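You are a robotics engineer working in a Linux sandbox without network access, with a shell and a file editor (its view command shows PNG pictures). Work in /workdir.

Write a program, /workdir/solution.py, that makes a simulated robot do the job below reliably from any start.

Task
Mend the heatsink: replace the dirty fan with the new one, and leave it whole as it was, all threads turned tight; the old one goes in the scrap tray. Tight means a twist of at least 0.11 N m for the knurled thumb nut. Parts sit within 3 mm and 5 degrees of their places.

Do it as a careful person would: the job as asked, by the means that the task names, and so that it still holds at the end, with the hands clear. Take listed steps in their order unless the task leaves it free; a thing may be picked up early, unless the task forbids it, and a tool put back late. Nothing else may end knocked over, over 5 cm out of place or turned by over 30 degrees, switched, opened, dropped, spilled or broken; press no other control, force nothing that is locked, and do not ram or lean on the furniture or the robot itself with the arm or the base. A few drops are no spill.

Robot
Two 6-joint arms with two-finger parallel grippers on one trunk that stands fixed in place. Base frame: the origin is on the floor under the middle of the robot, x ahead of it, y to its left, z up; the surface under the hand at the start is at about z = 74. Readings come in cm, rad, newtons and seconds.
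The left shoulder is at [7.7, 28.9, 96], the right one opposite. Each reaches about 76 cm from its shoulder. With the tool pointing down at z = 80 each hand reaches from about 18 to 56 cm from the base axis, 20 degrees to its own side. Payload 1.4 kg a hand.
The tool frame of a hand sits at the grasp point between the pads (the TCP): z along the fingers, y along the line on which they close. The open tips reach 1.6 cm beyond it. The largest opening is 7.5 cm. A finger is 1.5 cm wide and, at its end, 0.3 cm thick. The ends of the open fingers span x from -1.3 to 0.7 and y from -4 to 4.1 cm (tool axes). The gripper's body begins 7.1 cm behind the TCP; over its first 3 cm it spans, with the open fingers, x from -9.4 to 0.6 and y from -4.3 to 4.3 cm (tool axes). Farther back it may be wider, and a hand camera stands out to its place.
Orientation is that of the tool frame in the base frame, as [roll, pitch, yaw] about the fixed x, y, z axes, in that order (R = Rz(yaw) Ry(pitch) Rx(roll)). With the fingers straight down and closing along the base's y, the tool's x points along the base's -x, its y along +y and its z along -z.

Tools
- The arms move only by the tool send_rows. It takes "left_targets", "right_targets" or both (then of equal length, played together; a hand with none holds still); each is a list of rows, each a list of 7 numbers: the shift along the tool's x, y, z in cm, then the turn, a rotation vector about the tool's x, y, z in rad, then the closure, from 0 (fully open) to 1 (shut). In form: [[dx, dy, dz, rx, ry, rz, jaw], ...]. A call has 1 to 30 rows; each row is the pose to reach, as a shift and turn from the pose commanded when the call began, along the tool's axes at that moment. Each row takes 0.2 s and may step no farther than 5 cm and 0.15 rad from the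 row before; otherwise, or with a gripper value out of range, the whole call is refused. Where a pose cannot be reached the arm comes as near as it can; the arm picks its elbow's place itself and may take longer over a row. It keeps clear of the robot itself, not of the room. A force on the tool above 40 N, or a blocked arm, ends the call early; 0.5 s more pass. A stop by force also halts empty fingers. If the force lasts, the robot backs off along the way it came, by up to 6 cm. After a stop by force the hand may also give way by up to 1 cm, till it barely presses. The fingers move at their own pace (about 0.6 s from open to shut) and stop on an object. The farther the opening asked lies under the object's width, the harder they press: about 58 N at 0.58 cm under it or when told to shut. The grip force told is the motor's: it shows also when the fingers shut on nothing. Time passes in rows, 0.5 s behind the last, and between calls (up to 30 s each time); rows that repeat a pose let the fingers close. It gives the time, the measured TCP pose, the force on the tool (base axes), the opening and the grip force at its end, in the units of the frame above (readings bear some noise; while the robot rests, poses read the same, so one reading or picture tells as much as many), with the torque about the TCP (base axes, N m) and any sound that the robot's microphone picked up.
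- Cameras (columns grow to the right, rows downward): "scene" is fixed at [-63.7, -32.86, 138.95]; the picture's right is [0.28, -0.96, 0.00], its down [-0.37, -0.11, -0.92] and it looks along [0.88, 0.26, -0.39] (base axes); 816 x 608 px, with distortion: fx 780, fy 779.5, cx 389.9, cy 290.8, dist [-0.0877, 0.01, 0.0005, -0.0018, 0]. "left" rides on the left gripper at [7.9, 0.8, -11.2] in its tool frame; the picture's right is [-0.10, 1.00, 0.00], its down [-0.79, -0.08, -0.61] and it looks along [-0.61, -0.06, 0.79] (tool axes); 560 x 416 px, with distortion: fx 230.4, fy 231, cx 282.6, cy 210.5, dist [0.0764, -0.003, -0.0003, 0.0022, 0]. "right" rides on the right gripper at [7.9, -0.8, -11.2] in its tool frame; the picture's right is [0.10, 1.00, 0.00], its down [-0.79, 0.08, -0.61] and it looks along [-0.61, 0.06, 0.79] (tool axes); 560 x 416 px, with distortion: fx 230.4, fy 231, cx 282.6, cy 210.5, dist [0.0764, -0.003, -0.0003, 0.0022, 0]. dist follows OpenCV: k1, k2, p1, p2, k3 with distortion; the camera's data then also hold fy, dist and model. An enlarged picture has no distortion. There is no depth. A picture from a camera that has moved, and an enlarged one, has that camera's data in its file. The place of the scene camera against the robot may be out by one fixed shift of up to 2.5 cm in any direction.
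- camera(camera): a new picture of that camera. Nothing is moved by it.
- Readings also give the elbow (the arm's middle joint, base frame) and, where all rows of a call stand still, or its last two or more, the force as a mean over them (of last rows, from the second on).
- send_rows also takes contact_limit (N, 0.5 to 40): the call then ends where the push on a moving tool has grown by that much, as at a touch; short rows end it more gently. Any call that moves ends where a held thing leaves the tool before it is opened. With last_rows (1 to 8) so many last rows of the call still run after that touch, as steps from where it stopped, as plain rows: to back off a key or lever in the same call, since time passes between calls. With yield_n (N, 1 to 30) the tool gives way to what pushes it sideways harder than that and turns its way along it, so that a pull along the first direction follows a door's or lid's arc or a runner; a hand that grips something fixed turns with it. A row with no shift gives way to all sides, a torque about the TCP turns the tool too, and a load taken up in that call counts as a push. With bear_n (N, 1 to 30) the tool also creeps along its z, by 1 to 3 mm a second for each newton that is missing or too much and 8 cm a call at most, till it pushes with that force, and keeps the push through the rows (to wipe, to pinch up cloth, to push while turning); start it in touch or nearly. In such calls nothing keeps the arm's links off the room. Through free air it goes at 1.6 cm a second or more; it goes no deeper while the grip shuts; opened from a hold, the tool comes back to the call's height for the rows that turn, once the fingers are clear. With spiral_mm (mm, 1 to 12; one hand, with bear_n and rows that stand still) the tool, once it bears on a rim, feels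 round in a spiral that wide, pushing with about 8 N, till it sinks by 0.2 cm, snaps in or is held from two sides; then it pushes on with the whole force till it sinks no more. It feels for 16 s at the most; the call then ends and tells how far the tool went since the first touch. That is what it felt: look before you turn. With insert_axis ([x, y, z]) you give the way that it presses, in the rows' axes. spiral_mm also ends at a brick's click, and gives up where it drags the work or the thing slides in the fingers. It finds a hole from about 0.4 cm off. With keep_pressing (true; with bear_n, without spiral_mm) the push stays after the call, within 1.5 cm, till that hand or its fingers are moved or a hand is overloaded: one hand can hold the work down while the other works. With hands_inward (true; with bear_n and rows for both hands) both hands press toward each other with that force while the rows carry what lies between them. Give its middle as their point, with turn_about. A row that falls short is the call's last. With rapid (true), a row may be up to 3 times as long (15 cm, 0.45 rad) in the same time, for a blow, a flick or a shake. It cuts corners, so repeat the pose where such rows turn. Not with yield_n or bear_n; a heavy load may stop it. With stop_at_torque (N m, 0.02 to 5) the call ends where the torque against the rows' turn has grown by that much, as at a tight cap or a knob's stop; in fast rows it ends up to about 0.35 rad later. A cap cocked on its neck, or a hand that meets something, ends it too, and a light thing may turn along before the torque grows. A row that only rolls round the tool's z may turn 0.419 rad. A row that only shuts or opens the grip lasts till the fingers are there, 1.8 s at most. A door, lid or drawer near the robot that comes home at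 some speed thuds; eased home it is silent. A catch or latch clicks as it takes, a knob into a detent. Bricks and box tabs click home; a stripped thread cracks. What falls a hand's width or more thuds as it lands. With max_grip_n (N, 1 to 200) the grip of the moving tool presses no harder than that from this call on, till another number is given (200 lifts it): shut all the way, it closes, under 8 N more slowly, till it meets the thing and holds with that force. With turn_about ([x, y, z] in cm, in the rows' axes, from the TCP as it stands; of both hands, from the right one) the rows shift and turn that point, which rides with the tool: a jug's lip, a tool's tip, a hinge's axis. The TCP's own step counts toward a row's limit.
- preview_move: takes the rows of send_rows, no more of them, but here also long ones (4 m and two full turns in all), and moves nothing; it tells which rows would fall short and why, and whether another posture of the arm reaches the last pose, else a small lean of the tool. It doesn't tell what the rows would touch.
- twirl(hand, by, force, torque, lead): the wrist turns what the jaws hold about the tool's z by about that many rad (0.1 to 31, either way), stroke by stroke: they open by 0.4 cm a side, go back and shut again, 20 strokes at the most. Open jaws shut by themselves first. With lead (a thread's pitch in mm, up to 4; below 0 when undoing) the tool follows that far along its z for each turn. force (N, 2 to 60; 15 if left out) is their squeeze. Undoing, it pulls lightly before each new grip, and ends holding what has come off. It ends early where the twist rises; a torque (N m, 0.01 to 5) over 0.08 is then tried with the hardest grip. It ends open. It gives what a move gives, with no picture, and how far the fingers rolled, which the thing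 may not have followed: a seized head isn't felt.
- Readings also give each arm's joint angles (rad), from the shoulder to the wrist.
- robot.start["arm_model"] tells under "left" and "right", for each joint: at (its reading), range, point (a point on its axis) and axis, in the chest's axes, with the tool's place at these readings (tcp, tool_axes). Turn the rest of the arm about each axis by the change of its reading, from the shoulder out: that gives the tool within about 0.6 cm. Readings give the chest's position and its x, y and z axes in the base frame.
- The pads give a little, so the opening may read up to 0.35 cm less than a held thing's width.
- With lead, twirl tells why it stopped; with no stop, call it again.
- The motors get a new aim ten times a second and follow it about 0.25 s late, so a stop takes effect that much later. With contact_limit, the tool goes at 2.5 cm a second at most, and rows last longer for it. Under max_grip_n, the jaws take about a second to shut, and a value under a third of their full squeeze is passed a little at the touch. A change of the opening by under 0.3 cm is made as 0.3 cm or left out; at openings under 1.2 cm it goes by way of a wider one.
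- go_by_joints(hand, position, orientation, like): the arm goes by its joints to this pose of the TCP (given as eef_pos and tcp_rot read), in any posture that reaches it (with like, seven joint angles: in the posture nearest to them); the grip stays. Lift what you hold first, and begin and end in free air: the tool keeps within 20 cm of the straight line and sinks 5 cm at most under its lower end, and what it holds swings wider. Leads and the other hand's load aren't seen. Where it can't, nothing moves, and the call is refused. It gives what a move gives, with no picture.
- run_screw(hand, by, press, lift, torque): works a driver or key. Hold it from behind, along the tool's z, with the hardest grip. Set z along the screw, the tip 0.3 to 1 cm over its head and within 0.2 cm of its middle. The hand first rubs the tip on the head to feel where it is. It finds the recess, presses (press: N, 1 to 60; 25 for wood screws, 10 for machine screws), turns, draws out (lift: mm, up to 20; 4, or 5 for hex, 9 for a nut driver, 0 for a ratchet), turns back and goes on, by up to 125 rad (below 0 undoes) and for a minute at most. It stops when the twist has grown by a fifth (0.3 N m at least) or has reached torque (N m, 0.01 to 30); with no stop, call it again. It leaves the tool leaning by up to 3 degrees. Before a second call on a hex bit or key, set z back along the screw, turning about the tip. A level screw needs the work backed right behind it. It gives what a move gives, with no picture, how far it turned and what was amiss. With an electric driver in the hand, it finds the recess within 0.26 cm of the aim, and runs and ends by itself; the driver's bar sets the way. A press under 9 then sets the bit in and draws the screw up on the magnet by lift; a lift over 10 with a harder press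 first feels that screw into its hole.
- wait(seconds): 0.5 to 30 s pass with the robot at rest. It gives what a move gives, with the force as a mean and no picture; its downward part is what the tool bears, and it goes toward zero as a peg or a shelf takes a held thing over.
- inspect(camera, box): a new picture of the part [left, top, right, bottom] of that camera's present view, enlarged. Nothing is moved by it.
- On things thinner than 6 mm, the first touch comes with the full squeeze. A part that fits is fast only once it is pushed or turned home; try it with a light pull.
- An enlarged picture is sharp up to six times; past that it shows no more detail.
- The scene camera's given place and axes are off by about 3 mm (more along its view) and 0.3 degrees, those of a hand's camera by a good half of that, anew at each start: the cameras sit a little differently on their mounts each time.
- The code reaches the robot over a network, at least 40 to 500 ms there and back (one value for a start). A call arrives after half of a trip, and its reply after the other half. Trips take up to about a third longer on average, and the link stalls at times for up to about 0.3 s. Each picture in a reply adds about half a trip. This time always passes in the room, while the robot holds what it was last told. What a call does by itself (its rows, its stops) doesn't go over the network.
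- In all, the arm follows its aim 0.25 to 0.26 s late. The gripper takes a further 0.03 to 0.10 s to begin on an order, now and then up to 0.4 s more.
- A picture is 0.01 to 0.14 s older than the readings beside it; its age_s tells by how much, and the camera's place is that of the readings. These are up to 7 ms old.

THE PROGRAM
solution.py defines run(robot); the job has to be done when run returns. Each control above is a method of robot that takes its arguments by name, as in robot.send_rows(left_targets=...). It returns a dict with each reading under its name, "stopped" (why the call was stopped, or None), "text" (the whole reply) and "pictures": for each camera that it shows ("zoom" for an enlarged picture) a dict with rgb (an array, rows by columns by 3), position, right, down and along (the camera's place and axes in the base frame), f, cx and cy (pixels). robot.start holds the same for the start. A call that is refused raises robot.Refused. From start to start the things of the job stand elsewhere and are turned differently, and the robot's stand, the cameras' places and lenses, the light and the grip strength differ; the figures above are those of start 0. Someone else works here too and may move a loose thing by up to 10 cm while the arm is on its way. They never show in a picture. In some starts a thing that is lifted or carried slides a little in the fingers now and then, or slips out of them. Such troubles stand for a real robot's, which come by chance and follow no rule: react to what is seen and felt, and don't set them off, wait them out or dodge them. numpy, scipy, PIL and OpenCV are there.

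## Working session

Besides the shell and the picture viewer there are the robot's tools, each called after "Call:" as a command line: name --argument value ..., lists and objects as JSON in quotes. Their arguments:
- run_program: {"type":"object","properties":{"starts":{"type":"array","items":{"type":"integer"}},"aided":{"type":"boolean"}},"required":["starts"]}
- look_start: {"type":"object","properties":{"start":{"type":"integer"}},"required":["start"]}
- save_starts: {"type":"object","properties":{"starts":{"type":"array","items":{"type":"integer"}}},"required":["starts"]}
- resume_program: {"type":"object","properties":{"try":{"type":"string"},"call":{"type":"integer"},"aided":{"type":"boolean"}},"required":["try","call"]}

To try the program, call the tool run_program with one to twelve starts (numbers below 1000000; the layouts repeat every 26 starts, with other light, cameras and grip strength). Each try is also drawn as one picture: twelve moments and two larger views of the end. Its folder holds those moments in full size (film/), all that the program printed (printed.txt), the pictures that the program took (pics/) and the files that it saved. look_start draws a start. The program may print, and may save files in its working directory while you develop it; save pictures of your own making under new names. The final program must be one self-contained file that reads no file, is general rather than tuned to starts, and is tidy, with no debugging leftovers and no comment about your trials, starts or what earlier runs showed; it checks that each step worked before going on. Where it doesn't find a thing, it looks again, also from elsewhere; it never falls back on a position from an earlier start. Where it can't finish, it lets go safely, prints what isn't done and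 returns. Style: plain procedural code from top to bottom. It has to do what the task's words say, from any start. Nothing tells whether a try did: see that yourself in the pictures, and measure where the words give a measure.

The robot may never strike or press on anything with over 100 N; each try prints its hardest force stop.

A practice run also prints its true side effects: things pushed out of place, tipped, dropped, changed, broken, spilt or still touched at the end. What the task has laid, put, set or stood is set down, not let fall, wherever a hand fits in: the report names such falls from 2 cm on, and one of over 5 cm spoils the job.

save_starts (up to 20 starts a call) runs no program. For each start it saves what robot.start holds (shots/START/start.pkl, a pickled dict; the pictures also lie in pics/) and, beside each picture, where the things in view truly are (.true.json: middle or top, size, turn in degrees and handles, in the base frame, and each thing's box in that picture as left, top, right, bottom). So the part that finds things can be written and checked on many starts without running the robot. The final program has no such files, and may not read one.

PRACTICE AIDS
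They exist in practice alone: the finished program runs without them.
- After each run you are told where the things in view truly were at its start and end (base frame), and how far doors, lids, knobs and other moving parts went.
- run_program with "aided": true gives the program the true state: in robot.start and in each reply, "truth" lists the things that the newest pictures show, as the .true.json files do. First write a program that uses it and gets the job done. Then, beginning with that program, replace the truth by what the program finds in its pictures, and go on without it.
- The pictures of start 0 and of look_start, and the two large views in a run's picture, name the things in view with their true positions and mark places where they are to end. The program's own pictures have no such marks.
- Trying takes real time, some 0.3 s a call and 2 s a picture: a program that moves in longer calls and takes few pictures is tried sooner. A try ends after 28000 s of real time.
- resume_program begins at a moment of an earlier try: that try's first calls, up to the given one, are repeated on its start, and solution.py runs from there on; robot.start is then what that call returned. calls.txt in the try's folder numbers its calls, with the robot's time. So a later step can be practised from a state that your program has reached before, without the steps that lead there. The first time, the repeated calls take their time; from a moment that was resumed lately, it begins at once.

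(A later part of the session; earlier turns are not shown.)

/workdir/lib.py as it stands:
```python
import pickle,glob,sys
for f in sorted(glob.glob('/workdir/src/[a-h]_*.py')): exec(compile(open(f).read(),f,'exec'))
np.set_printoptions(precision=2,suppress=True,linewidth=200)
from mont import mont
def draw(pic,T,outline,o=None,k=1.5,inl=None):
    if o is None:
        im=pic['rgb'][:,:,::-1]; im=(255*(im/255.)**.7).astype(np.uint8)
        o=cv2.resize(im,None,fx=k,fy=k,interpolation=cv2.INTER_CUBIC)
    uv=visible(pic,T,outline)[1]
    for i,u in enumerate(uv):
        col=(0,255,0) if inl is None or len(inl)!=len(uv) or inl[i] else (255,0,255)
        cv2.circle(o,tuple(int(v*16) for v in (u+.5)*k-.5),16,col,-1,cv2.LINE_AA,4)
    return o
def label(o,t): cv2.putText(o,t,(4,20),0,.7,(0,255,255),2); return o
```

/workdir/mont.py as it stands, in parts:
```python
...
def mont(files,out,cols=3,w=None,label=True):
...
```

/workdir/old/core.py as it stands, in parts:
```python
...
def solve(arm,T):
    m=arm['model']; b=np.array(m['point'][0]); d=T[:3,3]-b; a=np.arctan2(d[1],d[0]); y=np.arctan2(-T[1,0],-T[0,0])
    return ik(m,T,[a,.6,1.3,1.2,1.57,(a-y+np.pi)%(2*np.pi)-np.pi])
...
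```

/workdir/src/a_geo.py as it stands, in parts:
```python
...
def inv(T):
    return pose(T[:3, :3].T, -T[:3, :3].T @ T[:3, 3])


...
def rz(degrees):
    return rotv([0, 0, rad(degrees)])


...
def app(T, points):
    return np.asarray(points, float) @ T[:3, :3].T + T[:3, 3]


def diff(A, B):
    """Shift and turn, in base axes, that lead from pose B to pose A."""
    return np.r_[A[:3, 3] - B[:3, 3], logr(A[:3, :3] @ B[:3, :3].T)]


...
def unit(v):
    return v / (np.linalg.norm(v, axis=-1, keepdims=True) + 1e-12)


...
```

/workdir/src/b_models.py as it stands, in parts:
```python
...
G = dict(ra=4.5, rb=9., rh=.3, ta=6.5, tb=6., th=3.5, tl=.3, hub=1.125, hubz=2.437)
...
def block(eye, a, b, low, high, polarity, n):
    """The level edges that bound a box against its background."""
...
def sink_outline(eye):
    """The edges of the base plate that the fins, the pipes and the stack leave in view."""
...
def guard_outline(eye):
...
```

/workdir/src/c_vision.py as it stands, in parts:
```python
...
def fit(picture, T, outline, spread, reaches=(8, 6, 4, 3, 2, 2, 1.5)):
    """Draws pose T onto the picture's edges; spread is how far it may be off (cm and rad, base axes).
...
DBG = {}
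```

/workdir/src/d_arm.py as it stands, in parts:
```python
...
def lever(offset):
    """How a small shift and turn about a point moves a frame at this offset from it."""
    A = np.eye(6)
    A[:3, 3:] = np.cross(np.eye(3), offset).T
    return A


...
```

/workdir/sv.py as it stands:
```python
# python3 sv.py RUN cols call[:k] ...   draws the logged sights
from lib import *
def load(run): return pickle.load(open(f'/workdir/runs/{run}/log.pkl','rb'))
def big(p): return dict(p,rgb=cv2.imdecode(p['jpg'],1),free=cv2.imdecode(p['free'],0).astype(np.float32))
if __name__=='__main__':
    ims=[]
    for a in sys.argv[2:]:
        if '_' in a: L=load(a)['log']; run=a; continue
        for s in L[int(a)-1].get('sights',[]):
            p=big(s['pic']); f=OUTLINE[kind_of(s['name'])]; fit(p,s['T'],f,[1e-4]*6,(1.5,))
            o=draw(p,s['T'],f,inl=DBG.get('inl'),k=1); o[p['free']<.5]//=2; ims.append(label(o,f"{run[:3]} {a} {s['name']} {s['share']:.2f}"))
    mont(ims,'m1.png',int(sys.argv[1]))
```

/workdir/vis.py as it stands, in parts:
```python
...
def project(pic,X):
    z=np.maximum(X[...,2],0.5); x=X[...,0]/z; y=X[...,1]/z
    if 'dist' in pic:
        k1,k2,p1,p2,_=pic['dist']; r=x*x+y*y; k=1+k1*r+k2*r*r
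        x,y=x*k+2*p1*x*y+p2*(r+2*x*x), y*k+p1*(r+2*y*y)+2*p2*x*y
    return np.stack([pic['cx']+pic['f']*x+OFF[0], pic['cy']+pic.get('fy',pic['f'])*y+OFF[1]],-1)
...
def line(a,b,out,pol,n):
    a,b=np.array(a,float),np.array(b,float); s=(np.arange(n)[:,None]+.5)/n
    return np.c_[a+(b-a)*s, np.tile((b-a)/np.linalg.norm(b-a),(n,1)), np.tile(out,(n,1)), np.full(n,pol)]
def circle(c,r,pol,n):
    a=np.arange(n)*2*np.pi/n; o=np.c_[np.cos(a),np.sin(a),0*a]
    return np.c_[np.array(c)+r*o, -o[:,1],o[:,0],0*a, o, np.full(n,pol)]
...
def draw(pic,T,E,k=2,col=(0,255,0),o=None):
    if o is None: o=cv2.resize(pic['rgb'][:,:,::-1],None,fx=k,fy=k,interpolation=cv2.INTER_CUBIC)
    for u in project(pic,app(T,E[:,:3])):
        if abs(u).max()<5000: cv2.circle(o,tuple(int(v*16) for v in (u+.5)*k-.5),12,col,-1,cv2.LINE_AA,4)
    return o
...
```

Call:
run_program --starts '[3,1]'

```text
start 3: the program ran to its end; ended at 187 s after 112 calls; force stops 0; side effects: none; picture: runs/021_start3/film.png
truly, at the start (base frame, cm): new fan middle [22.9, -13.7, 75.2], turned 98.0 degrees; dust filter middle [41.7, -4.9, 82.6], turned -135.0 degrees; wire guard middle [41.7, -4.9, 83.4], turned -135.0 degrees; knurled thumb nut middle [41.7, -1.4, 84.1], turned -135.0 degrees; knurled thumb nut middle [41.7, -8.5, 84.1], turned -135.0 degrees; dirty fan middle [41.7, -4.9, 81.0], turned -135.0 degrees; cool scrap top [53.4, 9.6, 74.4], turned -135.0 degrees; ribbed parts rest middle [37.1, -23.0, 74.6], turned -135.0 degrees; copper heatsink middle [41.7, -4.9, 78.9], turned -135.0 degrees; brown parts box lid flap middle [24.0, -27.6, 74.1], turned to 0.0 degrees (shut 90.0, open 0.0); scrap tray middle [53.4, 9.6, 75.7], turned -135.0 degrees; brown parts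 box lid middle [17.5, -34.1, 74.1], turned to 0.0 degrees (shut 90.0, open 0.0); brown parts box left lid wing middle [10.2, -26.4, 74.1], turned to 0.0 degrees (shut 90.0, open 0.0); brown parts box right lid wing middle [25.3, -41.4, 74.1], turned to 0.0 degrees (shut 90.0, open 0.0); leaflet middle [69.7, -30.3, 87.3], turned -130.0 degrees
truly, at the end (base frame, cm): new fan middle [22.9, -13.7, 75.2], turned 98.0 degrees; dust filter middle [41.7, -4.9, 82.6], turned -135.0 degrees; wire guard middle [41.7, -4.9, 83.4], turned -135.0 degrees; knurled thumb nut middle [41.7, -1.4, 84.1], turned -135.0 degrees; knurled thumb nut middle [41.7, -8.5, 84.1], turned -135.0 degrees; dirty fan middle [41.7, -4.9, 81.0], turned -135.0 degrees; cool scrap top [53.4, 9.6, 74.4], turned -135.0 degrees; copper heatsink middle [41.7, -4.9, 78.9], turned -135.0 degrees; scrap tray middle [53.4, 9.6, 75.7], turned -135.0 degrees; ribbed parts rest middle [37.1, -23.0, 74.6], turned -135.0 degrees; brown parts box lid flap middle [24.0, -27.6, 74.1], turned to 0.0 degrees (shut 90.0, open 0.0); leaflet middle [69.7, -30.3, 87.3], turned -130.0 degrees; brown parts box left lid wing middle [10.2, -26.4, 74.1], turned to 0.0 degrees (shut 90.0, open 0.0); brown parts box lid middle [17.5, -34.1, 74.1], turned to 0.0 degrees (shut 90.0, open 0.0); door middle [40.4, 75.8, 99.9], turned to 0.0 degrees (shut 0.0, open 100.0); brown parts box right lid wing middle [25.3, -41.4, 74.1], turned to 0.0 degrees (shut 90.0, open 0.0)
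truly, parts that move: brown parts box lid flap turns from 90 (shut) to 0 (open) degrees: 0 at the start, 0 to 0 on the way, 0 at the end; brown parts box lid turns from 90 (shut) to 0 (open) degrees: 0 at the start, 0 to 0 on the way, 0 at the end; brown parts box left lid wing turns from 90 (shut) to 0 (open) degrees: 0 at the start, 0 to 0 on the way, 0 at the end; brown parts box right lid wing turns from 90 (shut) to 0 (open) degrees: 0 at the start, 0 to 0 on the way, 0 at the end; brown parts box back wall turns from 90 (shut) to 0 (open) degrees: -0 at the start, -0 to -0 on the way, -0 at the end; brown parts box right back ear turns from 90 (shut) to 0 (open) degrees: 0 at the start, 0 to 0 on the way, 0 at the end; brown parts box right side turns from 90 (shut) to 0 (open) degrees: 0 at the start, 0 to 0 on the way, 0 at the end; door turns from 0 (shut) to 100 (open) degrees: 0 at the start, 0 to 0 on the way, 0 at the end

start 1: the program ran to its end; ended at 102 s after 87 calls; force stops 0; side effects: none; picture: runs/021_start1/film.png
truly, at the start (base frame, cm): new fan middle [29.9, 1.9, 75.2], turned 8.0 degrees; dust filter middle [48.8, 9.2, 82.6], turned -135.0 degrees; wire guard middle [48.8, 9.2, 83.4], turned -135.0 degrees; knurled thumb nut middle [48.8, 12.7, 84.1], turned -135.0 degrees; knurled thumb nut middle [48.8, 5.7, 84.1], turned -135.0 degrees; dirty fan middle [48.8, 9.2, 81.0], turned -135.0 degrees; cool scrap top [60.5, 23.7, 74.4], turned -135.0 degrees; brown parts box lid flap middle [31.1, -13.4, 74.1], turned to 0.0 degrees (shut 90.0, open 0.0); brown parts box left lid wing middle [17.3, -12.2, 74.1], turned to 0.0 degrees (shut 90.0, open 0.0); brown parts box lid middle [24.6, -20.0, 74.1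], turned to 0.0 degrees (shut 90.0, open 0.0); ribbed parts rest middle [44.2, -8.8, 74.6], turned -135.0 degrees; copper heatsink middle [48.8, 9.2, 78.9], turned -135.0 degrees; brown parts box right lid wing middle [32.3, -27.3, 74.1], turned to 0.0 degrees (shut 90.0, open 0.0); brown parts box back wall middle [17.7, -26.8, 74.1], turned to -0.0 degrees (shut 90.0, open 0.0); brown parts box right back ear middle [26.0, -35.1, 74.1], turned to 0.0 degrees (shut 90.0, open 0.0); scrap tray middle [60.5, 23.7, 75.7], turned -135.0 degrees
truly, at the end (base frame, cm): new fan middle [29.9, 1.9, 75.2], turned 8.0 degrees; dust filter middle [48.8, 9.2, 82.6], turned -135.0 degrees; wire guard middle [48.8, 9.2, 83.4], turned -135.0 degrees; knurled thumb nut middle [48.8, 12.7, 84.1], turned -135.0 degrees; knurled thumb nut middle [48.8, 5.7, 84.1], turned -135.0 degrees; dirty fan middle [48.8, 9.2, 81.0], turned -135.0 degrees; cool scrap top [60.5, 23.7, 74.4], turned -135.0 degrees; copper heatsink middle [48.8, 9.2, 78.9], turned -135.0 degrees; ribbed parts rest middle [44.2, -8.8, 74.6], turned -135.0 degrees; scrap tray middle [60.5, 23.7, 75.7], turned -135.0 degrees; brown parts box lid flap middle [31.1, -13.4, 74.1], turned to 0.0 degrees (shut 90.0, open 0.0); leaflet middle [80.0, -8.8, 87.3], turned -136.0 degrees; brown parts box lid middle [24.6, -20.0, 74.1], turned to 0.0 degrees (shut 90.0, open 0.0); brown parts box left lid wing middle [17.3, -12.2, 74.1], turned to 0.0 degrees (shut 90.0, open 0.0); brown parts box right lid wing middle [32.3, -27.3, 74.1], turned to 0.0 degrees (shut 90.0, open 0.0)
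truly, parts that move: brown parts box lid flap turns from 90 (shut) to 0 (open) degrees: 0 at the start, 0 to 0 on the way, 0 at the end; brown parts box left lid wing turns from 90 (shut) to 0 (open) degrees: 0 at the start, 0 to 0 on the way, 0 at the end; brown parts box lid turns from 90 (shut) to 0 (open) degrees: 0 at the start, 0 to 0 on the way, 0 at the end; brown parts box right lid wing turns from 90 (shut) to 0 (open) degrees: 0 at the start, 0 to 0 on the way, 0 at the end; brown parts box back wall turns from 90 (shut) to 0 (open) degrees: -0 at the start, -0 to -0 on the way, -0 at the end; brown parts box right back ear turns from 90 (shut) to 0 (open) degrees: 0 at the start, 0 to 0 on the way, 0 at the end; brown parts box right side turns from 90 (shut) to 0 (open) degrees: 0 at the start, 0 to 0 on the way, 0 at the end
```

```bash
cd /workdir; cat > t3.py <<'E'
from sv import *
def lifted(E,z):
    E=E.copy(); E[:,:3]+=z; return E
G.update(a=8,b=6.5,r=.1,low=.4,gz=9.,gx0=0,gy0=0,gx1=0,gy1=0,gr0=0,gr1=0)
def plate(eye):
    edges=[]; a,b,r=G['a'],G['b'],G['r']
    for x, y in ((1, 0), (-1, 0), (0, 1), (0, -1)):
        outward, along = np.array([x, y, 0]), np.array([y, x, 0]) * (np.array([8, 6.5, 0]) - 0.4)
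        middle = outward * [a-r, b-r, 0]
        middle = middle + [0, 0, G['low']+r if (eye - outward*[8,6.5,0]) @ outward > 0 else 1-r]
        E=line(middle - along, middle + along, outward, 1, 50)
        side=unit(np.cross(E[:,3:6],eye-E[:,:3])); side*=np.sign(side@outward)[:,None]
        E[:,:3]+=r*side; edges.append(E)
    return np.vstack(edges)
def mask(eye):
    edges=block(eye, 7.993, 6.491, 0.394, 1.0, 1, 50); ok=np.ones(len(edges),bool)
    for a, b, high in ((4.2, 4.0, 6.0), (6.0, 2.8, 4.5), (3.5, 3.5, 11.3)):
        near, far = ((np.array(c) - edges[:, :3]) / (eye - edges[:, :3] + 1e-9) for c in ((-a, -b, 1), (a, b, high)))
        ok&=np.maximum(near, far).min(1) < np.maximum(np.minimum(near, far).max(1), 0)
    return ok
def comp(k,eye0):
    m=mask(eye0)
    def f(eye):
        E=guard_outline(eye0-[0,0,9]); E[:,:3]=E[:,:3]@rz(G[f'gr{k}']*10).T
        return np.vstack([plate(eye)[m],lifted(E,[G[f'gx{k}'],G[f'gy{k}'],G['gz']])])
    f.n=m.sum(); return f
F=[]
for k,run in enumerate(('021_start3','021_start1')):
    C=pickle.load(open(f'runs/{run}/cal.pkl','rb'))
    for p,T in C[0::2]:
        p=big(p); F.append(dict(p=p,T=T,k=k,f=comp(k,app(inv(T),p['camera'][:3,3]))))
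keys=sys.argv[1].split(',')
for it in range(6):
    Hs=np.eye(len(keys))/.1**2; bs=np.zeros(len(keys)); rs=[]; frs=[]
    for o in F:
        p=o['p']; f=o['f']
        o['T'],fr,_=fit(p,o['T'],f,(.5,.5,.3,.02,.02,.1),(4,3,2) if it<2 else (2,1.5)); frs.append(fr)
        D=dict(DBG); eye=app(inv(o['T']),p['camera'][:3,3])
        def res(): return ((D['q']-project(p,app(o['T'],f(eye)[D['keep'],:3])))*D['n']).sum(1)
        r=res(); Jg=[]; npl=D['keep'][:f.n].sum(); rs.append((np.median(abs(r[:npl])),np.median(abs(r[npl:])) if len(r)>npl else 0))
        for k in keys: G[k]+=1e-4; Jg.append((r-res())/1e-4); G[k]-=1e-4
        c=1.5 if it<2 else .8; w=1/(1+(r/c)**2); Jg=np.array(Jg).T*w[:,None]; Jp=D['J']*w[:,None]; r=r*w
        P=np.eye(len(r))-Jp@np.linalg.solve(Jp.T@Jp+np.diag([1,1,10,1e3,1e3,1]),Jp.T); Hs+=Jg.T@P@Jg; bs+=Jg.T@P@r
    for k,d in zip(keys,np.linalg.solve(Hs,bs)): G[k]+=d*1.2
    print(np.mean(frs),np.mean(rs,0),{k:round(float(G[k]),3) for k in keys})
print(np.sqrt(np.diag(np.linalg.inv(Hs))*.09).round(4))
for o in F:
    p=o['p']; m=mask(app(inv(o['T']),p['camera'][:3,3]))
    T0=fit(p,o['T'],sink_outline,(.3,.3,.3,.005,.005,.01),(3,2,1.5))[0]
    T1=fit(p,o['T'],lambda e:plate(e)[m],(.3,.3,.3,.005,.005,.01),(3,2,1.5))[0]
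    print(app(inv(o['T']),p['camera'][:3,3]),*[(app(inv(o['T'])@T,(0,0,9.8))-[0,0,9.8])*10 for T in (T0,T1)])
E
python3 t3.py a,b,r,low,gz,gx0,gy0,gx1,gy1,gr0,gr1
```

```text
0.7954441860496072 [0.1  0.33] {'a': 7.993, 'b': 6.492, 'r': 0.012, 'low': 0.397, 'gz': 9.006, 'gx0': 0.012, 'gy0': -0.019, 'gx1': 0.01, 'gy1': -0.008, 'gr0': 0.002, 'gr1': -0.001}
0.8016977091528983 [0.07 0.31] {'a': 7.986, 'b': 6.485, 'r': -0.037, 'low': 0.396, 'gz': 9.015, 'gx0': 0.018, 'gy0': -0.023, 'gx1': 0.015, 'gy1': -0.008, 'gr0': 0.003, 'gr1': -0.001}
0.8069978039540097 [0.07 0.3 ] {'a': 7.989, 'b': 6.486, 'r': -0.04, 'low': 0.411, 'gz': 9.022, 'gx0': 0.015, 'gy0': -0.02, 'gx1': 0.015, 'gy1': -0.008, 'gr0': 0.003, 'gr1': -0.001}
0.8083667456152739 [0.07 0.3 ] {'a': 7.99, 'b': 6.487, 'r': -0.045, 'low': 0.425, 'gz': 9.028, 'gx0': 0.014, 'gy0': -0.018, 'gx1': 0.015, 'gy1': -0.01, 'gr0': 0.002, 'gr1': -0.001}
0.807474051855877 [0.07 0.3 ] {'a': 7.99, 'b': 6.487, 'r': -0.052, 'low': 0.434, 'gz': 9.032, 'gx0': 0.014, 'gy0': -0.018, 'gx1': 0.014, 'gy1': -0.01, 'gr0': 0.002, 'gr1': -0.001}
0.8073539274652068 [0.07 0.3 ] {'a': 7.989, 'b': 6.486, 'r': -0.057, 'low': 0.441, 'gz': 9.035, 'gx0': 0.014, 'gy0': -0.018, 'gx1': 0.014, 'gy1': -0.011, 'gr0': 0.002, 'gr1': -0.001}
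[0.   0.   0.01 0.02 0.01 0.   0.   0.   0.   0.   0.  ]
[-9.53  3.1  24.17] [ 0.08 -0.07  0.27] [ 0.06 -0.07 -0.05]
[ 6.77  6.24 23.1 ] [0.06 0.01 0.38] [0.11 0.04 0.11]
[-5.7  12.   22.89] [0.13 0.13 0.33] [ 0.12  0.12 -0.  ]
[-5.   10.42 22.26] [0.02 0.03 0.28] [ 0.01  0.01 -0.05]
[-5.44  7.21 24.  ] [ 0.03 -0.07  0.23] [ 0.01 -0.04 -0.09]
[10.62  7.79 23.55] [-0.26  0.26  0.23] [-0.29  0.29 -0.08]
[ 2.65 14.85 21.59] [-0.35  0.54  0.14] [-0.89  0.57 -0.05]
[-9.08  4.29 23.89] [ 0.3  -0.01  0.17] [ 0.24  0.   -0.11]
[12.36  4.94 22.39] [ 0.04 -0.01  0.3 ] [0.07 0.01 0.02]
[-6.78  8.1  24.68] [-0.09 -0.14  0.23] [-0.11 -0.11 -0.07]
[ 5.31 11.07 24.87] [ 0.17 -0.01  0.26] [ 0.19 -0.04 -0.08]
[-8.88  9.14 24.1 ] [-0.25 -0.25  0.25] [-0.27 -0.24 -0.06]
[-7.85  2.27 26.61] [-0.12 -0.16  0.41] [-0.16 -0.16  0.11]
[-7.73 -9.41 25.09] [-0.47  0.47 -0.2 ] [-0.5   0.47 -0.51]
[-7.61 -4.49 25.  ] [ 0.2  -0.08  0.39] [ 0.17 -0.1   0.09]
[-9.78  5.13 21.73] [ 0.02 -0.01  0.35] [0.   0.01 0.07]
[-11.33   8.01  23.98] [-0.22 -0.15  0.23] [-0.19 -0.12 -0.09]
[-7.08 11.82 22.46] [0.05 0.01 0.39] [ 0.01 -0.04  0.07]
[-9.7   8.55 23.73] [0.25 0.13 0.33] [0.24 0.14 0.02]
[-3.37 -5.66 26.05] [ 0.34 -0.22  0.4 ] [ 0.37 -0.29  0.08]
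[-1.98  8.48 25.17] [ 0.16 -0.08  0.37] [ 0.19 -0.06  0.02]
[-4.47 -8.84 23.77] [0.01 0.02 0.29] [ 0.01  0.03 -0.05]
[-4.23  5.75 26.67] [ 0.1  -0.06  0.41] [0.13 0.   0.1 ]
[-7.4  -1.54 26.22] [0.07 0.07 0.35] [0.03 0.06 0.03]
[-9.13  0.23 23.88] [0.12 0.   0.32] [ 0.11  0.   -0.  ]
[ 4.61  8.16 25.08] [ 0.15 -0.2   0.31] [ 0.15 -0.18 -0.02]
[ 4.34  8.54 22.14] [ 0.05 -0.08  0.32] [ 0.04 -0.07 -0.02]
[-9.21  7.9  25.  ] [-0.07 -0.08  0.24] [-0.08 -0.05 -0.06]
[-7.2   0.59 26.14] [ 0.04 -0.11  0.31] [ 0.01 -0.11 -0.01]
[-10.63  -1.57  24.23] [0.18 0.   0.3 ] [ 0.19 -0.   -0.02]
[-4.67 12.66 22.68] [0.09 0.1  0.33] [ 0.08  0.04 -0.02]
[ 9.64  9.36 23.46] [-0.24  0.34  0.24] [-0.23  0.32 -0.08]
[-13.15  -1.14  23.23] [ 0.15 -0.    0.25] [ 0.16 -0.   -0.08]
[-11.01   3.32  22.66] [ 0.06 -0.05  0.35] [ 0.08 -0.03  0.03]
[-12.53   1.55  21.95] [0.29 0.01 0.23] [ 0.31  0.01 -0.1 ]
[-4.53  9.02 25.74] [-0.1  -0.11  0.33] [-0.1 -0.1 -0. ]
[-13.81  -8.07  23.98] [-0.25  0.32  0.12] [-0.18  0.28 -0.21]
[-14.26  -2.35  22.54] [0.05 0.07 0.37] [0.14 0.05 0.04]
[-15.    -0.5   23.22] [ 0.12 -0.01  0.28] [ 0.13 -0.01 -0.05]
[-13.58  -0.66  22.64] [ 0.1  -0.    0.25] [ 0.1  -0.   -0.08]
```

```bash
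cd /workdir; cat > t4.py <<'E'
from sv import *
V=pickle.load(open('v2.pkl','rb'))
def lifted(E,z):
    E=E.copy(); E[:,:3]+=z; return E
ims=[]
for p,T,g in (V[4],V[9]):
    f=lambda eye: np.vstack([sink_outline(eye),lifted(guard_outline(eye-[0,0,9]),[.014,-.014,9.03])])
    for name,ff in (('plate',sink_outline),('comp',f)):
        T2,sh,inf=fit(p,T,ff,(1,1,1,.03,.03,.05),(4,3,2,2,1.5))
        fit(p,T2,f,[1e-6]*6,(3,)); r=((DBG['q']-DBG['uv'])*DBG['n']).sum(1)
        E=f(app(inv(T2),p['camera'][:3,3]))[DBG['keep']]
        print(name,sh,diff(T2,T)*[10,10,10,57,57,57])
        for nm,m in (('+x',E[:,0]>7.9),('-x',E[:,0]<-7.9),('+y',E[:,1]>6.4),('-y',E[:,1]<-6.4)):
            print('  ',nm,m.sum(),r[m][::4].round(1))
        o=draw(p,T2,f,k=3)[620:,400:1300]
        ims.append(o)
mont(ims,'m1.png',2)
E
python3 t4.py
```

```text
plate 1.0 [-0.  0.  0.  0.  0. -0.]
   +x 49 [ 0.1  0.1  0.2 -0.1  0.  -0.2 -0.  -0.1 -0.2  0.  -0.1 -0.1 -0. ]
   -x 8 [ 0.  -0.3]
   +y 50 [ 0.   0.1  0.1  0.3 -0.1  0.1  0.3 -0.  -0.1 -0.1 -0.1 -0.1 -0.3]
   -y 26 [-0.1 -0.1 -0.   0.1  0.1  0.1  0.1]
comp 0.8137535816618912 [-0.14 -0.18  0.29 -0.46  0.78 -0.07]
   +x 49 [-0.  -0.1  0.  -0.1 -0.1 -0.2 -0.  -0.1 -0.2  0.1 -0.1  0.1  0.1]
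   -x 8 [-2.1 -2.4]
   +y 50 [-0.1 -0.3  0.  -0.1 -0.1  0.1  0.3  0.1  0.1  0.1  0.1  0.2  0.2]
   -y 25 [ 0.9  0.7  0.5  0.4  0.2  0.  -0.1]
plate 0.9913793103448276 [-0.   -0.   -0.   -0.01 -0.    0.  ]
   +x 31 [ 0.1  0.   0.   0.  -0.1  0.   0.1 -0. ]
   -x 1 [-0.9]
   +y 50 [-0.  -0.   0.  -0.   0.1 -0.   0.   0.1  0.  -0.  -0.  -0.  -0.1]
   -y 34 [ 0.  -0.  -0.1  0.  -0.   0.   0.   0.  -0. ]
comp 0.8196286472148541 [-0.09 -0.13  0.13 -0.5   0.39  0.12]
   +x 31 [-0.2 -0.2 -0.1 -0.  -0.1  0.1  0.1  0.1]
   -x 1 [-2.2]
   +y 50 [-0.2 -0.2 -0.1 -0.1 -0.  -0.1  0.   0.1  0.1  0.   0.1  0.1  0.1]
   -y 33 [ 0.7  0.5  0.2  0.2  0.  -0.1 -0.3 -0.2 -0.4]
```

View /workdir/m1.png

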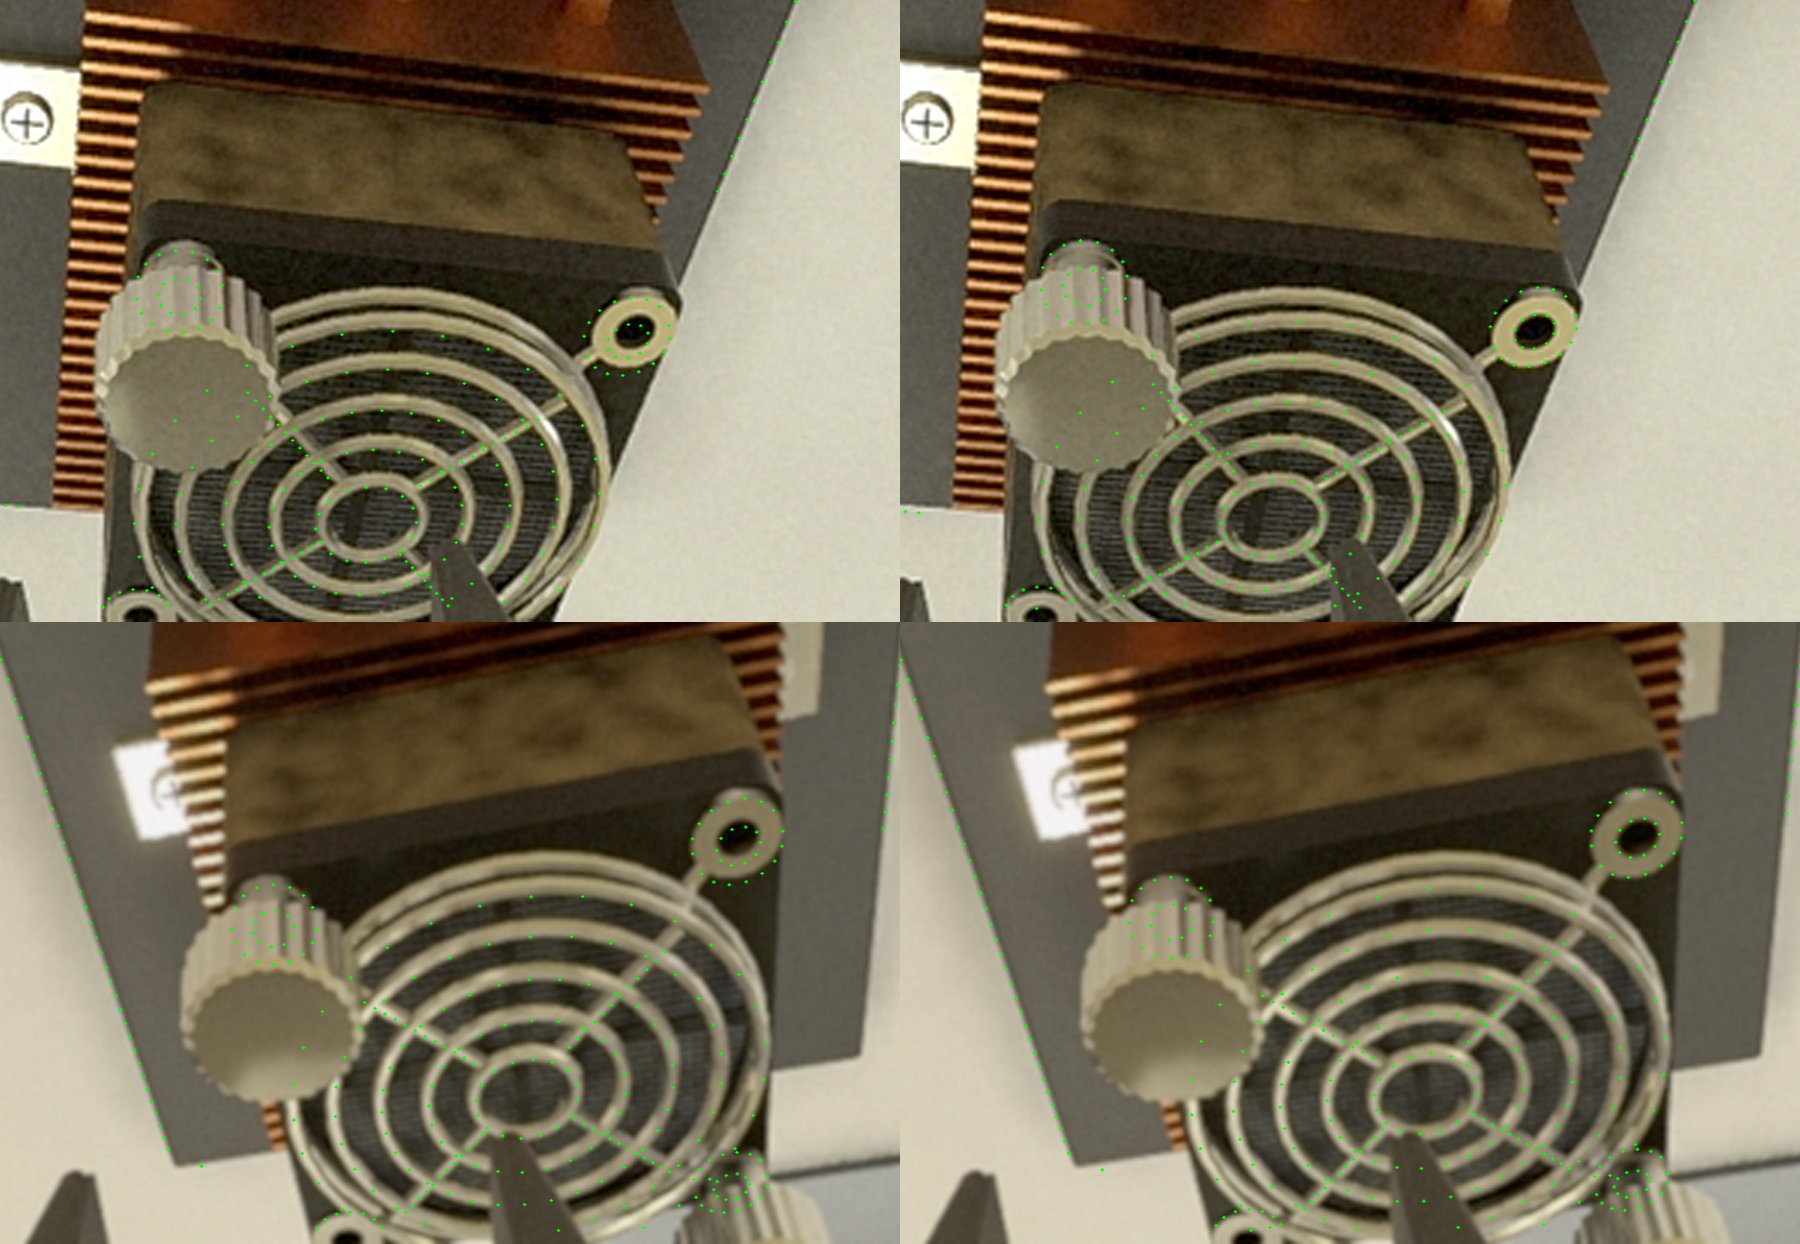

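```bash
cd /workdir; cat > t4.py <<'E'
from sv import *
def lifted(E,z):
    E=E.copy(); E[:,:3]+=z; return E
f=lambda eye: np.vstack([sink_outline(eye),lifted(guard_outline(eye-[0,0,9]),[.014,-.014,9.03])])
V=[(p,T) for p,T,g in pickle.load(open('v2.pkl','rb'))]
for run in ('021_start3','021_start1'): V+=[(big(p),T) for p,T in pickle.load(open(f'runs/{run}/cal.pkl','rb'))[0::2]]
for i,(p,T) in enumerate(V):
    T2,sh,inf=fit(p,T,f,(1,1,1,.03,.03,.05),(4,3,2,2,1.5))
    T1,s1,inf=fit(p,T2,sink_outline,(1,1,1,.1,.1,.1),(4,3,2,2,1.5))
    fit(p,T2,f,[1e-6]*6,(3,)); r=((DBG['q']-DBG['uv'])*DBG['n']).sum(1)
    E=f(app(inv(T2),p['camera'][:3,3]))[DBG['keep']]
    J=lever(T2[:3,:3]@[0,0,9.8])[:3]; sd=np.sqrt(np.trace(J@np.linalg.inv(inf+1e-3*np.eye(6))@J.T))*10
    print(i,app(inv(T2),p['camera'][:3,3]).round(0),'%.0f %.2f %.2f'%(p['f'],(p['cx']-280)/p['f'],p['cy']/p['f']),(app(inv(T2)@T1,(0,0,9.8))-[0,0,9.8]).round(3)*10,'sd%.1f'%sd,
     *['%d:%.1f'%(m.sum(),np.median(r[m])) if m.any() else '-' for m in (E[:,0]>7.9,E[:,0]<-7.9,E[:,1]>6.4,E[:,1]<-6.4)])
E
python3 t4.py
```

```text
0 [-3.  9. 28.] 610 -0.03 0.86 [ 0.22 -0.32  0.13] sd0.7 50:0.0 47:0.0 35:-0.0 11:0.0
1 [ 7.  6. 26.] 519 -0.03 0.86 [-0.08 -0.44  0.1 ] sd2.2 34:0.0 15:0.1 40:-0.0 18:-0.0
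2 [-9.  2. 26.] 542 0.10 0.86 [ 0.36 -0.56  0.14] sd1.8 6:0.1 21:-0.0 46:0.0 25:0.1
3 [-3. 11. 21.] 399 0.02 0.86 [ 0.12 -0.41  0.07] sd4.8 32:0.1 35:0.0 - 10:0.1
4 [12.  4. 24.] 536 -0.13 0.86 [-1.27  0.42 -0.29] sd0.9 49:-0.0 8:-2.2 50:0.1 25:0.4
5 [ 1. 11. 28.] 527 0.06 0.86 [ 0.24 -0.47 -0.05] sd1.0 42:-0.0 47:-0.0 - 12:-0.0
6 [11.  5. 24.] 524 -0.09 0.86 [-0.03 -0.07  0.27] sd5.9 - 9:0.1 29:0.0 18:0.1
7 [-18.   6.  22.] 502 0.14 0.86 [-0.08  0.06  0.41] sd0.9 10:-0.0 42:-0.0 48:0.0 23:0.2
8 [ 0. 12. 22.] 393 0.04 0.86 [ 0.24 -0.67 -0.01] sd1.2 40:-0.0 45:-0.0 - 4:0.1
9 [13.  1. 24.] 539 -0.09 0.86 [-0.93 -0.08 -0.13] sd1.5 31:-0.0 1:-2.2 50:0.0 33:0.1
10 [-9.  3. 24.] 525 0.23 0.86 [ 0.44 -0.54  0.07] sd1.5 9:0.0 10:-0.1 49:0.0 22:0.1
11 [ 7.  6. 23.] 450 -0.10 0.86 [-0.19  0.06  0.2 ] sd4.8 - 16:0.0 21:0.0 13:0.0
12 [-6. 12. 23.] 494 -0.14 0.86 [ 0.32 -0.05  0.09] sd1.4 20:0.1 38:0.0 9:0.2 12:0.0
13 [-5. 10. 22.] 470 -0.05 0.86 [ 0.06 -0.04  0.04] sd1.6 19:0.0 31:0.0 11:-0.0 12:0.0
14 [-5.  7. 24.] 454 -0.01 0.86 [ 0.19 -0.32  0.05] sd3.1 17:0.1 14:0.0 4:-0.1 12:-0.0
15 [11.  8. 24.] 533 -0.09 0.86 [-0.28  0.39  0.05] sd1.3 34:-0.1 13:-0.3 43:0.1 16:0.3
16 [ 3. 15. 22.] 495 0.15 0.86 [-1.42  0.6   0.25] sd0.6 50:-0.2 45:-0.1 50:0.0 10:2.2
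17 [-9.  4. 24.] 512 0.22 0.86 [ 0.86  0.16 -0.15] sd4.1 12:0.0 - 34:0.0 19:0.1
18 [12.  5. 22.] 537 0.01 0.86 [-1.25  0.78 -0.39] sd1.6 2:-3.5 9:0.1 32:0.0 19:0.0
19 [-7.  8. 25.] 536 -0.13 0.86 [-0.01 -0.23  0.  ] sd1.7 17:0.1 40:0.0 32:-0.0 13:-0.1
20 [ 5. 11. 25.] 511 0.01 0.86 [ 0.34  0.04 -0.05] sd1.1 48:0.0 26:0.1 46:-0.1 12:-0.1
21 [-9.  9. 24.] 519 0.21 0.86 [-0.24 -0.36  0.  ] sd1.5 17:0.1 20:0.0 33:-0.1 14:-0.1
22 [-8.  2. 27.] 542 0.13 0.86 [ 0.04 -0.58  0.27] sd2.1 7:0.6 17:-0.0 50:0.0 21:0.1
23 [-8. -9. 25.] 474 -0.02 0.86 [-0.54  0.56 -0.35] sd1.6 17:0.2 50:0.1 13:-0.9 50:-0.1
24 [-8. -4. 25.] 500 0.07 0.86 [0.44 0.2  0.24] sd1.8 12:0.1 36:-0.0 19:0.2 38:0.1
25 [-10.   5.  22.] 471 0.13 0.86 [ 0.44 -0.08  0.22] sd6.0 10:0.1 - 28:0.1 13:0.3
26 [-11.   8.  24.] 530 0.10 0.86 [-0.21 -0.09  0.01] sd1.2 13:0.2 37:0.1 45:-0.0 16:-0.1
27 [-7. 12. 22.] 518 -0.11 0.86 [ 0.26 -0.18  0.23] sd1.1 19:0.2 35:0.0 27:0.0 13:0.1
28 [-10.   9.  24.] 505 -0.21 0.86 [ 0.7  -0.15  0.26] sd1.6 14:0.0 25:0.0 23:0.0 15:0.2
29 [-3. -6. 26.] 503 -0.06 0.86 [ 0.69 -0.06  0.25] sd1.6 16:0.0 35:0.0 13:0.5 36:0.0
30 [-2.  8. 25.] 539 -0.10 0.86 [ 0.32 -0.22  0.13] sd0.7 50:0.0 50:0.0 47:-0.0 9:0.2
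31 [-4. -9. 24.] 454 0.08 0.86 [0.08 0.2  0.11] sd4.2 23:0.1 29:0.0 11:0.1 -
32 [-4.  6. 27.] 519 -0.03 0.86 [ 0.59 -0.42  0.27] sd1.7 16:0.2 38:0.0 36:0.0 14:0.2
33 [-7. -2. 26.] 493 -0.04 0.86 [0.34 0.59 0.13] sd2.0 5:0.2 35:-0.0 21:0.1 46:0.0
34 [-9.  0. 24.] 522 0.12 0.86 [0.29 0.19 0.12] sd43.5 - 7:-0.1 50:0.1 21:0.2
35 [ 5.  8. 25.] 521 0.12 0.86 [ 0.08 -0.42  0.09] sd1.6 36:0.1 21:0.1 25:-0.0 11:0.0
36 [ 4.  9. 22.] 448 -0.03 0.86 [-0.04 -0.36  0.13] sd2.0 20:0.1 18:0.1 16:0.0 11:0.1
37 [-9.  8. 25.] 536 0.18 0.86 [-0.06 -0.16  0.06] sd1.6 16:0.1 30:0.0 41:-0.0 15:-0.0
38 [-7.  1. 26.] 522 0.04 0.86 [ 0.18 -1.03  0.14] sd2.4 2:0.6 13:-0.0 50:0.0 47:0.0
39 [-11.  -2.  24.] 508 -0.13 0.86 [0.64 0.   0.05] sd14.2 4:0.5 - 18:0.1 46:0.0
40 [-5. 13. 23.] 527 -0.08 0.86 [ 0.23 -0.13  0.13] sd1.0 21:0.1 49:0.0 39:-0.0 11:0.0
41 [10.  9. 23.] 542 0.04 0.86 [-0.09  0.55 -0.01] sd1.4 29:-0.1 15:-0.1 33:0.1 15:0.1
42 [-13.  -1.  23.] 488 -0.11 0.86 [0.47 0.3  0.02] sd62.3 2:0.1 - 23:-0.0 45:0.0
43 [-11.   3.  23.] 498 -0.04 0.86 [ 0.36 -0.42  0.22] sd1.4 8:0.2 5:0.0 26:0.0 24:0.1
44 [-13.   2.  22.] 466 -0.01 0.86 [ 0.78 -0.01  0.01] sd29.3 3:0.2 - 33:0.0 29:0.0
45 [-5.  9. 26.] 453 0.02 0.86 [-0.04 -0.31  0.1 ] sd1.9 23:0.1 50:0.1 50:-0.0 11:-0.0
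46 [-14.  -8.  24.] 588 -0.13 0.86 [-0.08  0.49 -0.03] sd1.0 12:0.2 26:0.1 18:-0.2 39:-0.1
47 [-14.  -2.  23.] 563 -0.03 0.86 [0.32 0.28 0.21] sd1.0 6:0.1 10:-0.1 32:0.1 41:0.1
48 [-15.  -1.  23.] 548 0.08 0.86 [ 0.06 -0.    0.03] sd2386.9 - - 42:0.0 41:0.0
49 [-14.  -1.  23.] 461 -0.15 0.86 [ 0.13 -0.01  0.01] sd2258.2 - - 28:-0.0 41:0.0
```

```bash
cd /workdir; cat > t5.py <<'E'
from sv import *
def lifted(E,z):
    E=E.copy(); E[:,:3]+=z; return E
V=[(p,T) for p,T,g in pickle.load(open('v2.pkl','rb'))]
for run in ('021_start3','021_start1'): V+=[(big(p),T) for p,T in pickle.load(open(f'runs/{run}/cal.pkl','rb'))[0::2]]
def pic(p): return dict(p,f=p['f']*(1+G['df']),fy=p['f']*(1+G['df']+G['asp']),cx=p['cx']+G['dcx']*p['f'],cy=p['cy']+G['dcy']*p['f'],dist=[G['k1'],0,0,0,0])
f=lambda eye: np.vstack([sink_outline(eye),lifted(guard_outline(eye-[0,0,9]),[G['gx'],G['gy'],G['gz']])])
for name,idx in (('s1 left',[0,1,2,3,4]+list(range(34,46))),('s3 left',[5,6,7,8,9]+list(range(10,22))),('s3 right',range(22,34))):
  for keys in (['gx','gy','gz'],['gx','gy','gz','asp'],['gx','gy','gz','asp','df','dcx','dcy','k1']):
    G.update(df=0,asp=0,dcx=0,dcy=0,k1=0,gx=0,gy=0,gz=9.0)
    F=[dict(p=V[i][0],T=V[i][1]) for i in idx]
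    for it in range(5):
        Hs=np.eye(len(keys))/.1**2; bs=np.zeros(len(keys)); rs=[]; frs=[]
        for o in F:
            p=pic(o['p'])
            o['T'],fr,_=fit(p,o['T'],f,(.5,.5,.3,.02,.02,.1),(4,3,2) if it<2 else (2,1.5)); frs.append(fr)
            D=dict(DBG); eye=app(inv(o['T']),p['camera'][:3,3])
            def res(): 
                E=f(eye)
                return ((D['q']-project(pic(o['p']),app(o['T'],E[D['keep'],:3])))*D['n']).sum(1)
            if len(f(eye))!=len(D['keep']): continue
            r=res(); Jg=[]; npl=D['keep'][:len(sink_outline(eye))].sum(); rs.append((np.mean(np.minimum(abs(r[:npl]),1)),np.mean(np.minimum(abs(r[npl:]),1))))
            for k in keys: G[k]+=1e-5; Jg.append((r-res())/1e-5); G[k]-=1e-5
            c=1.5 if it<2 else .8; w=1/(1+(r/c)**2); Jg=np.array(Jg).T*w[:,None]; Jp=D['J']*w[:,None]; r=r*w
            P=np.eye(len(r))-Jp@np.linalg.solve(Jp.T@Jp+np.diag([1,1,10,1e3,1e3,1]),Jp.T); Hs+=Jg.T@P@Jg; bs+=Jg.T@P@r
        for k,d in zip(keys,np.linalg.solve(Hs,bs)): G[k]+=d*1.2
    print(name,np.mean(frs).round(3),np.mean(rs,0).round(3).tolist(),{k:round(float(G[k]),4) for k in keys})
E
python3 t5.py; python3 -c "
import pickle
for s in (1,3):
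    P=pickle.load(open(f'/workdir/shots/{s}/start.pkl','rb'))['pictures']
    for h in ('left','right'): print({k:v for k,v in P[h].items() if k in('f','fy','cx','cy','dist')})"
```

```text
s1 left 0.828 [0.08, 0.379] {'gx': 0.0132, 'gy': -0.0111, 'gz': 8.9981}
s1 left 0.828 [0.082, 0.38] {'gx': 0.014, 'gy': -0.013, 'gz': 9.0022, 'asp': -0.0004}
s1 left 0.828 [0.076, 0.38] {'gx': 0.0175, 'gy': -0.0125, 'gz': 9.041, 'asp': -0.0036, 'df': -0.0013, 'dcx': 0.0, 'dcy': 0.0062, 'k1': -0.0008}
s3 left 0.732 [0.115, 0.498] {'gx': 0.0206, 'gy': -0.0231, 'gz': 9.015}
s3 left 0.732 [0.113, 0.498] {'gx': 0.0204, 'gy': -0.0231, 'gz': 9.0257, 'asp': -0.0012}
s3 left 0.61 [0.165, 0.592] {'gx': 0.0253, 'gy': 0.0006, 'gz': 9.0774, 'asp': -0.0055, 'df': -0.0029, 'dcx': 0.0012, 'dcy': 0.0075, 'k1': -0.0019}
s3 right 0.824 [0.079, 0.389] {'gx': 0.0129, 'gy': -0.0099, 'gz': 8.9892}
s3 right 0.825 [0.073, 0.389] {'gx': 0.0098, 'gy': -0.0083, 'gz': 8.9829, 'asp': 0.0007}
s3 right 0.825 [0.076, 0.389] {'gx': 0.014, 'gy': -0.0096, 'gz': 9.0164, 'asp': -0.002, 'df': -0.0007, 'dcx': 0.0005, 'dcy': 0.0019, 'k1': 0.0024}
{'f': 230.4, 'cx': 282.6, 'cy': 210.5, 'fy': 231.0, 'dist': array([ 0.0764, -0.003 , -0.0003,  0.0022,  0.    ])}
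{'f': 230.4, 'cx': 282.6, 'cy': 210.5, 'fy': 231.0, 'dist': array([ 0.0764, -0.003 , -0.0003,  0.0022,  0.    ])}
{'f': 230.4, 'cx': 282.6, 'cy': 210.5, 'fy': 231.0, 'dist': array([ 0.0764, -0.003 , -0.0003,  0.0022,  0.    ])}
{'f': 230.4, 'cx': 282.6, 'cy': 210.5, 'fy': 231.0, 'dist': array([ 0.0764, -0.003 , -0.0003,  0.0022,  0.    ])}
```

```bash
cd /workdir; cat > t6.py <<'E'
from sv import *
def lifted(E,z):
    E=E.copy(); E[:,:3]+=z; return E
V=[(p,T) for p,T,g in pickle.load(open('v2.pkl','rb'))]
for run in ('021_start3','021_start1'): V+=[(big(p),T) for p,T in pickle.load(open(f'runs/{run}/cal.pkl','rb'))[0::2]]
def ref(eye):
    E=sink_outline(eye); return np.vstack([E[E[:,2]>.5],E[E[:,2]<.5][::10],lifted(guard_outline(eye-[0,0,9]),[.014,-.014,9.0])])
V=[(p,fit(p,T,ref,(1,1,1,.03,.03,.05),(5,4,3,2,2,1.5))[0]) for p,T in V]
pickle.dump(V,open('v3.pkl','wb'))
ims=[]
for i in (4,16,23,29):
    p,T=V[i]; im=p['rgb'][:,:,::-1]; im=(255*np.clip(im/200.,0,1)**.6).astype(np.uint8); k=3
    o=cv2.resize(im,None,fx=k,fy=k,interpolation=cv2.INTER_CUBIC)
    for z in (2,3,5.8):
        for P in [(x,y,z) for x in (-4,4) for y in np.arange(-3.7,3.71,.74)]+[(x,y,z) for y in (-3.7,3.7) for x in np.arange(-4,4.1,.8)]:
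            cv2.circle(o,tuple(int(v) for v in (project(p,app(T,P))+.5)*k-.5),2,{2:(255,0,0),3:(255,255,0),5.8:(0,255,0)}[z],-1)
    u=(project(p,app(T,(0,0,4)))*k).astype(int); o=cv2.copyMakeBorder(o,500,500,500,500,0)
    ims.append(o[u[1]+500-330:u[1]+500+300,u[0]+500-430:u[0]+500+430])
mont(ims,'m1.png',2)
E
python3 t6.py
```

```text
(no output)
```

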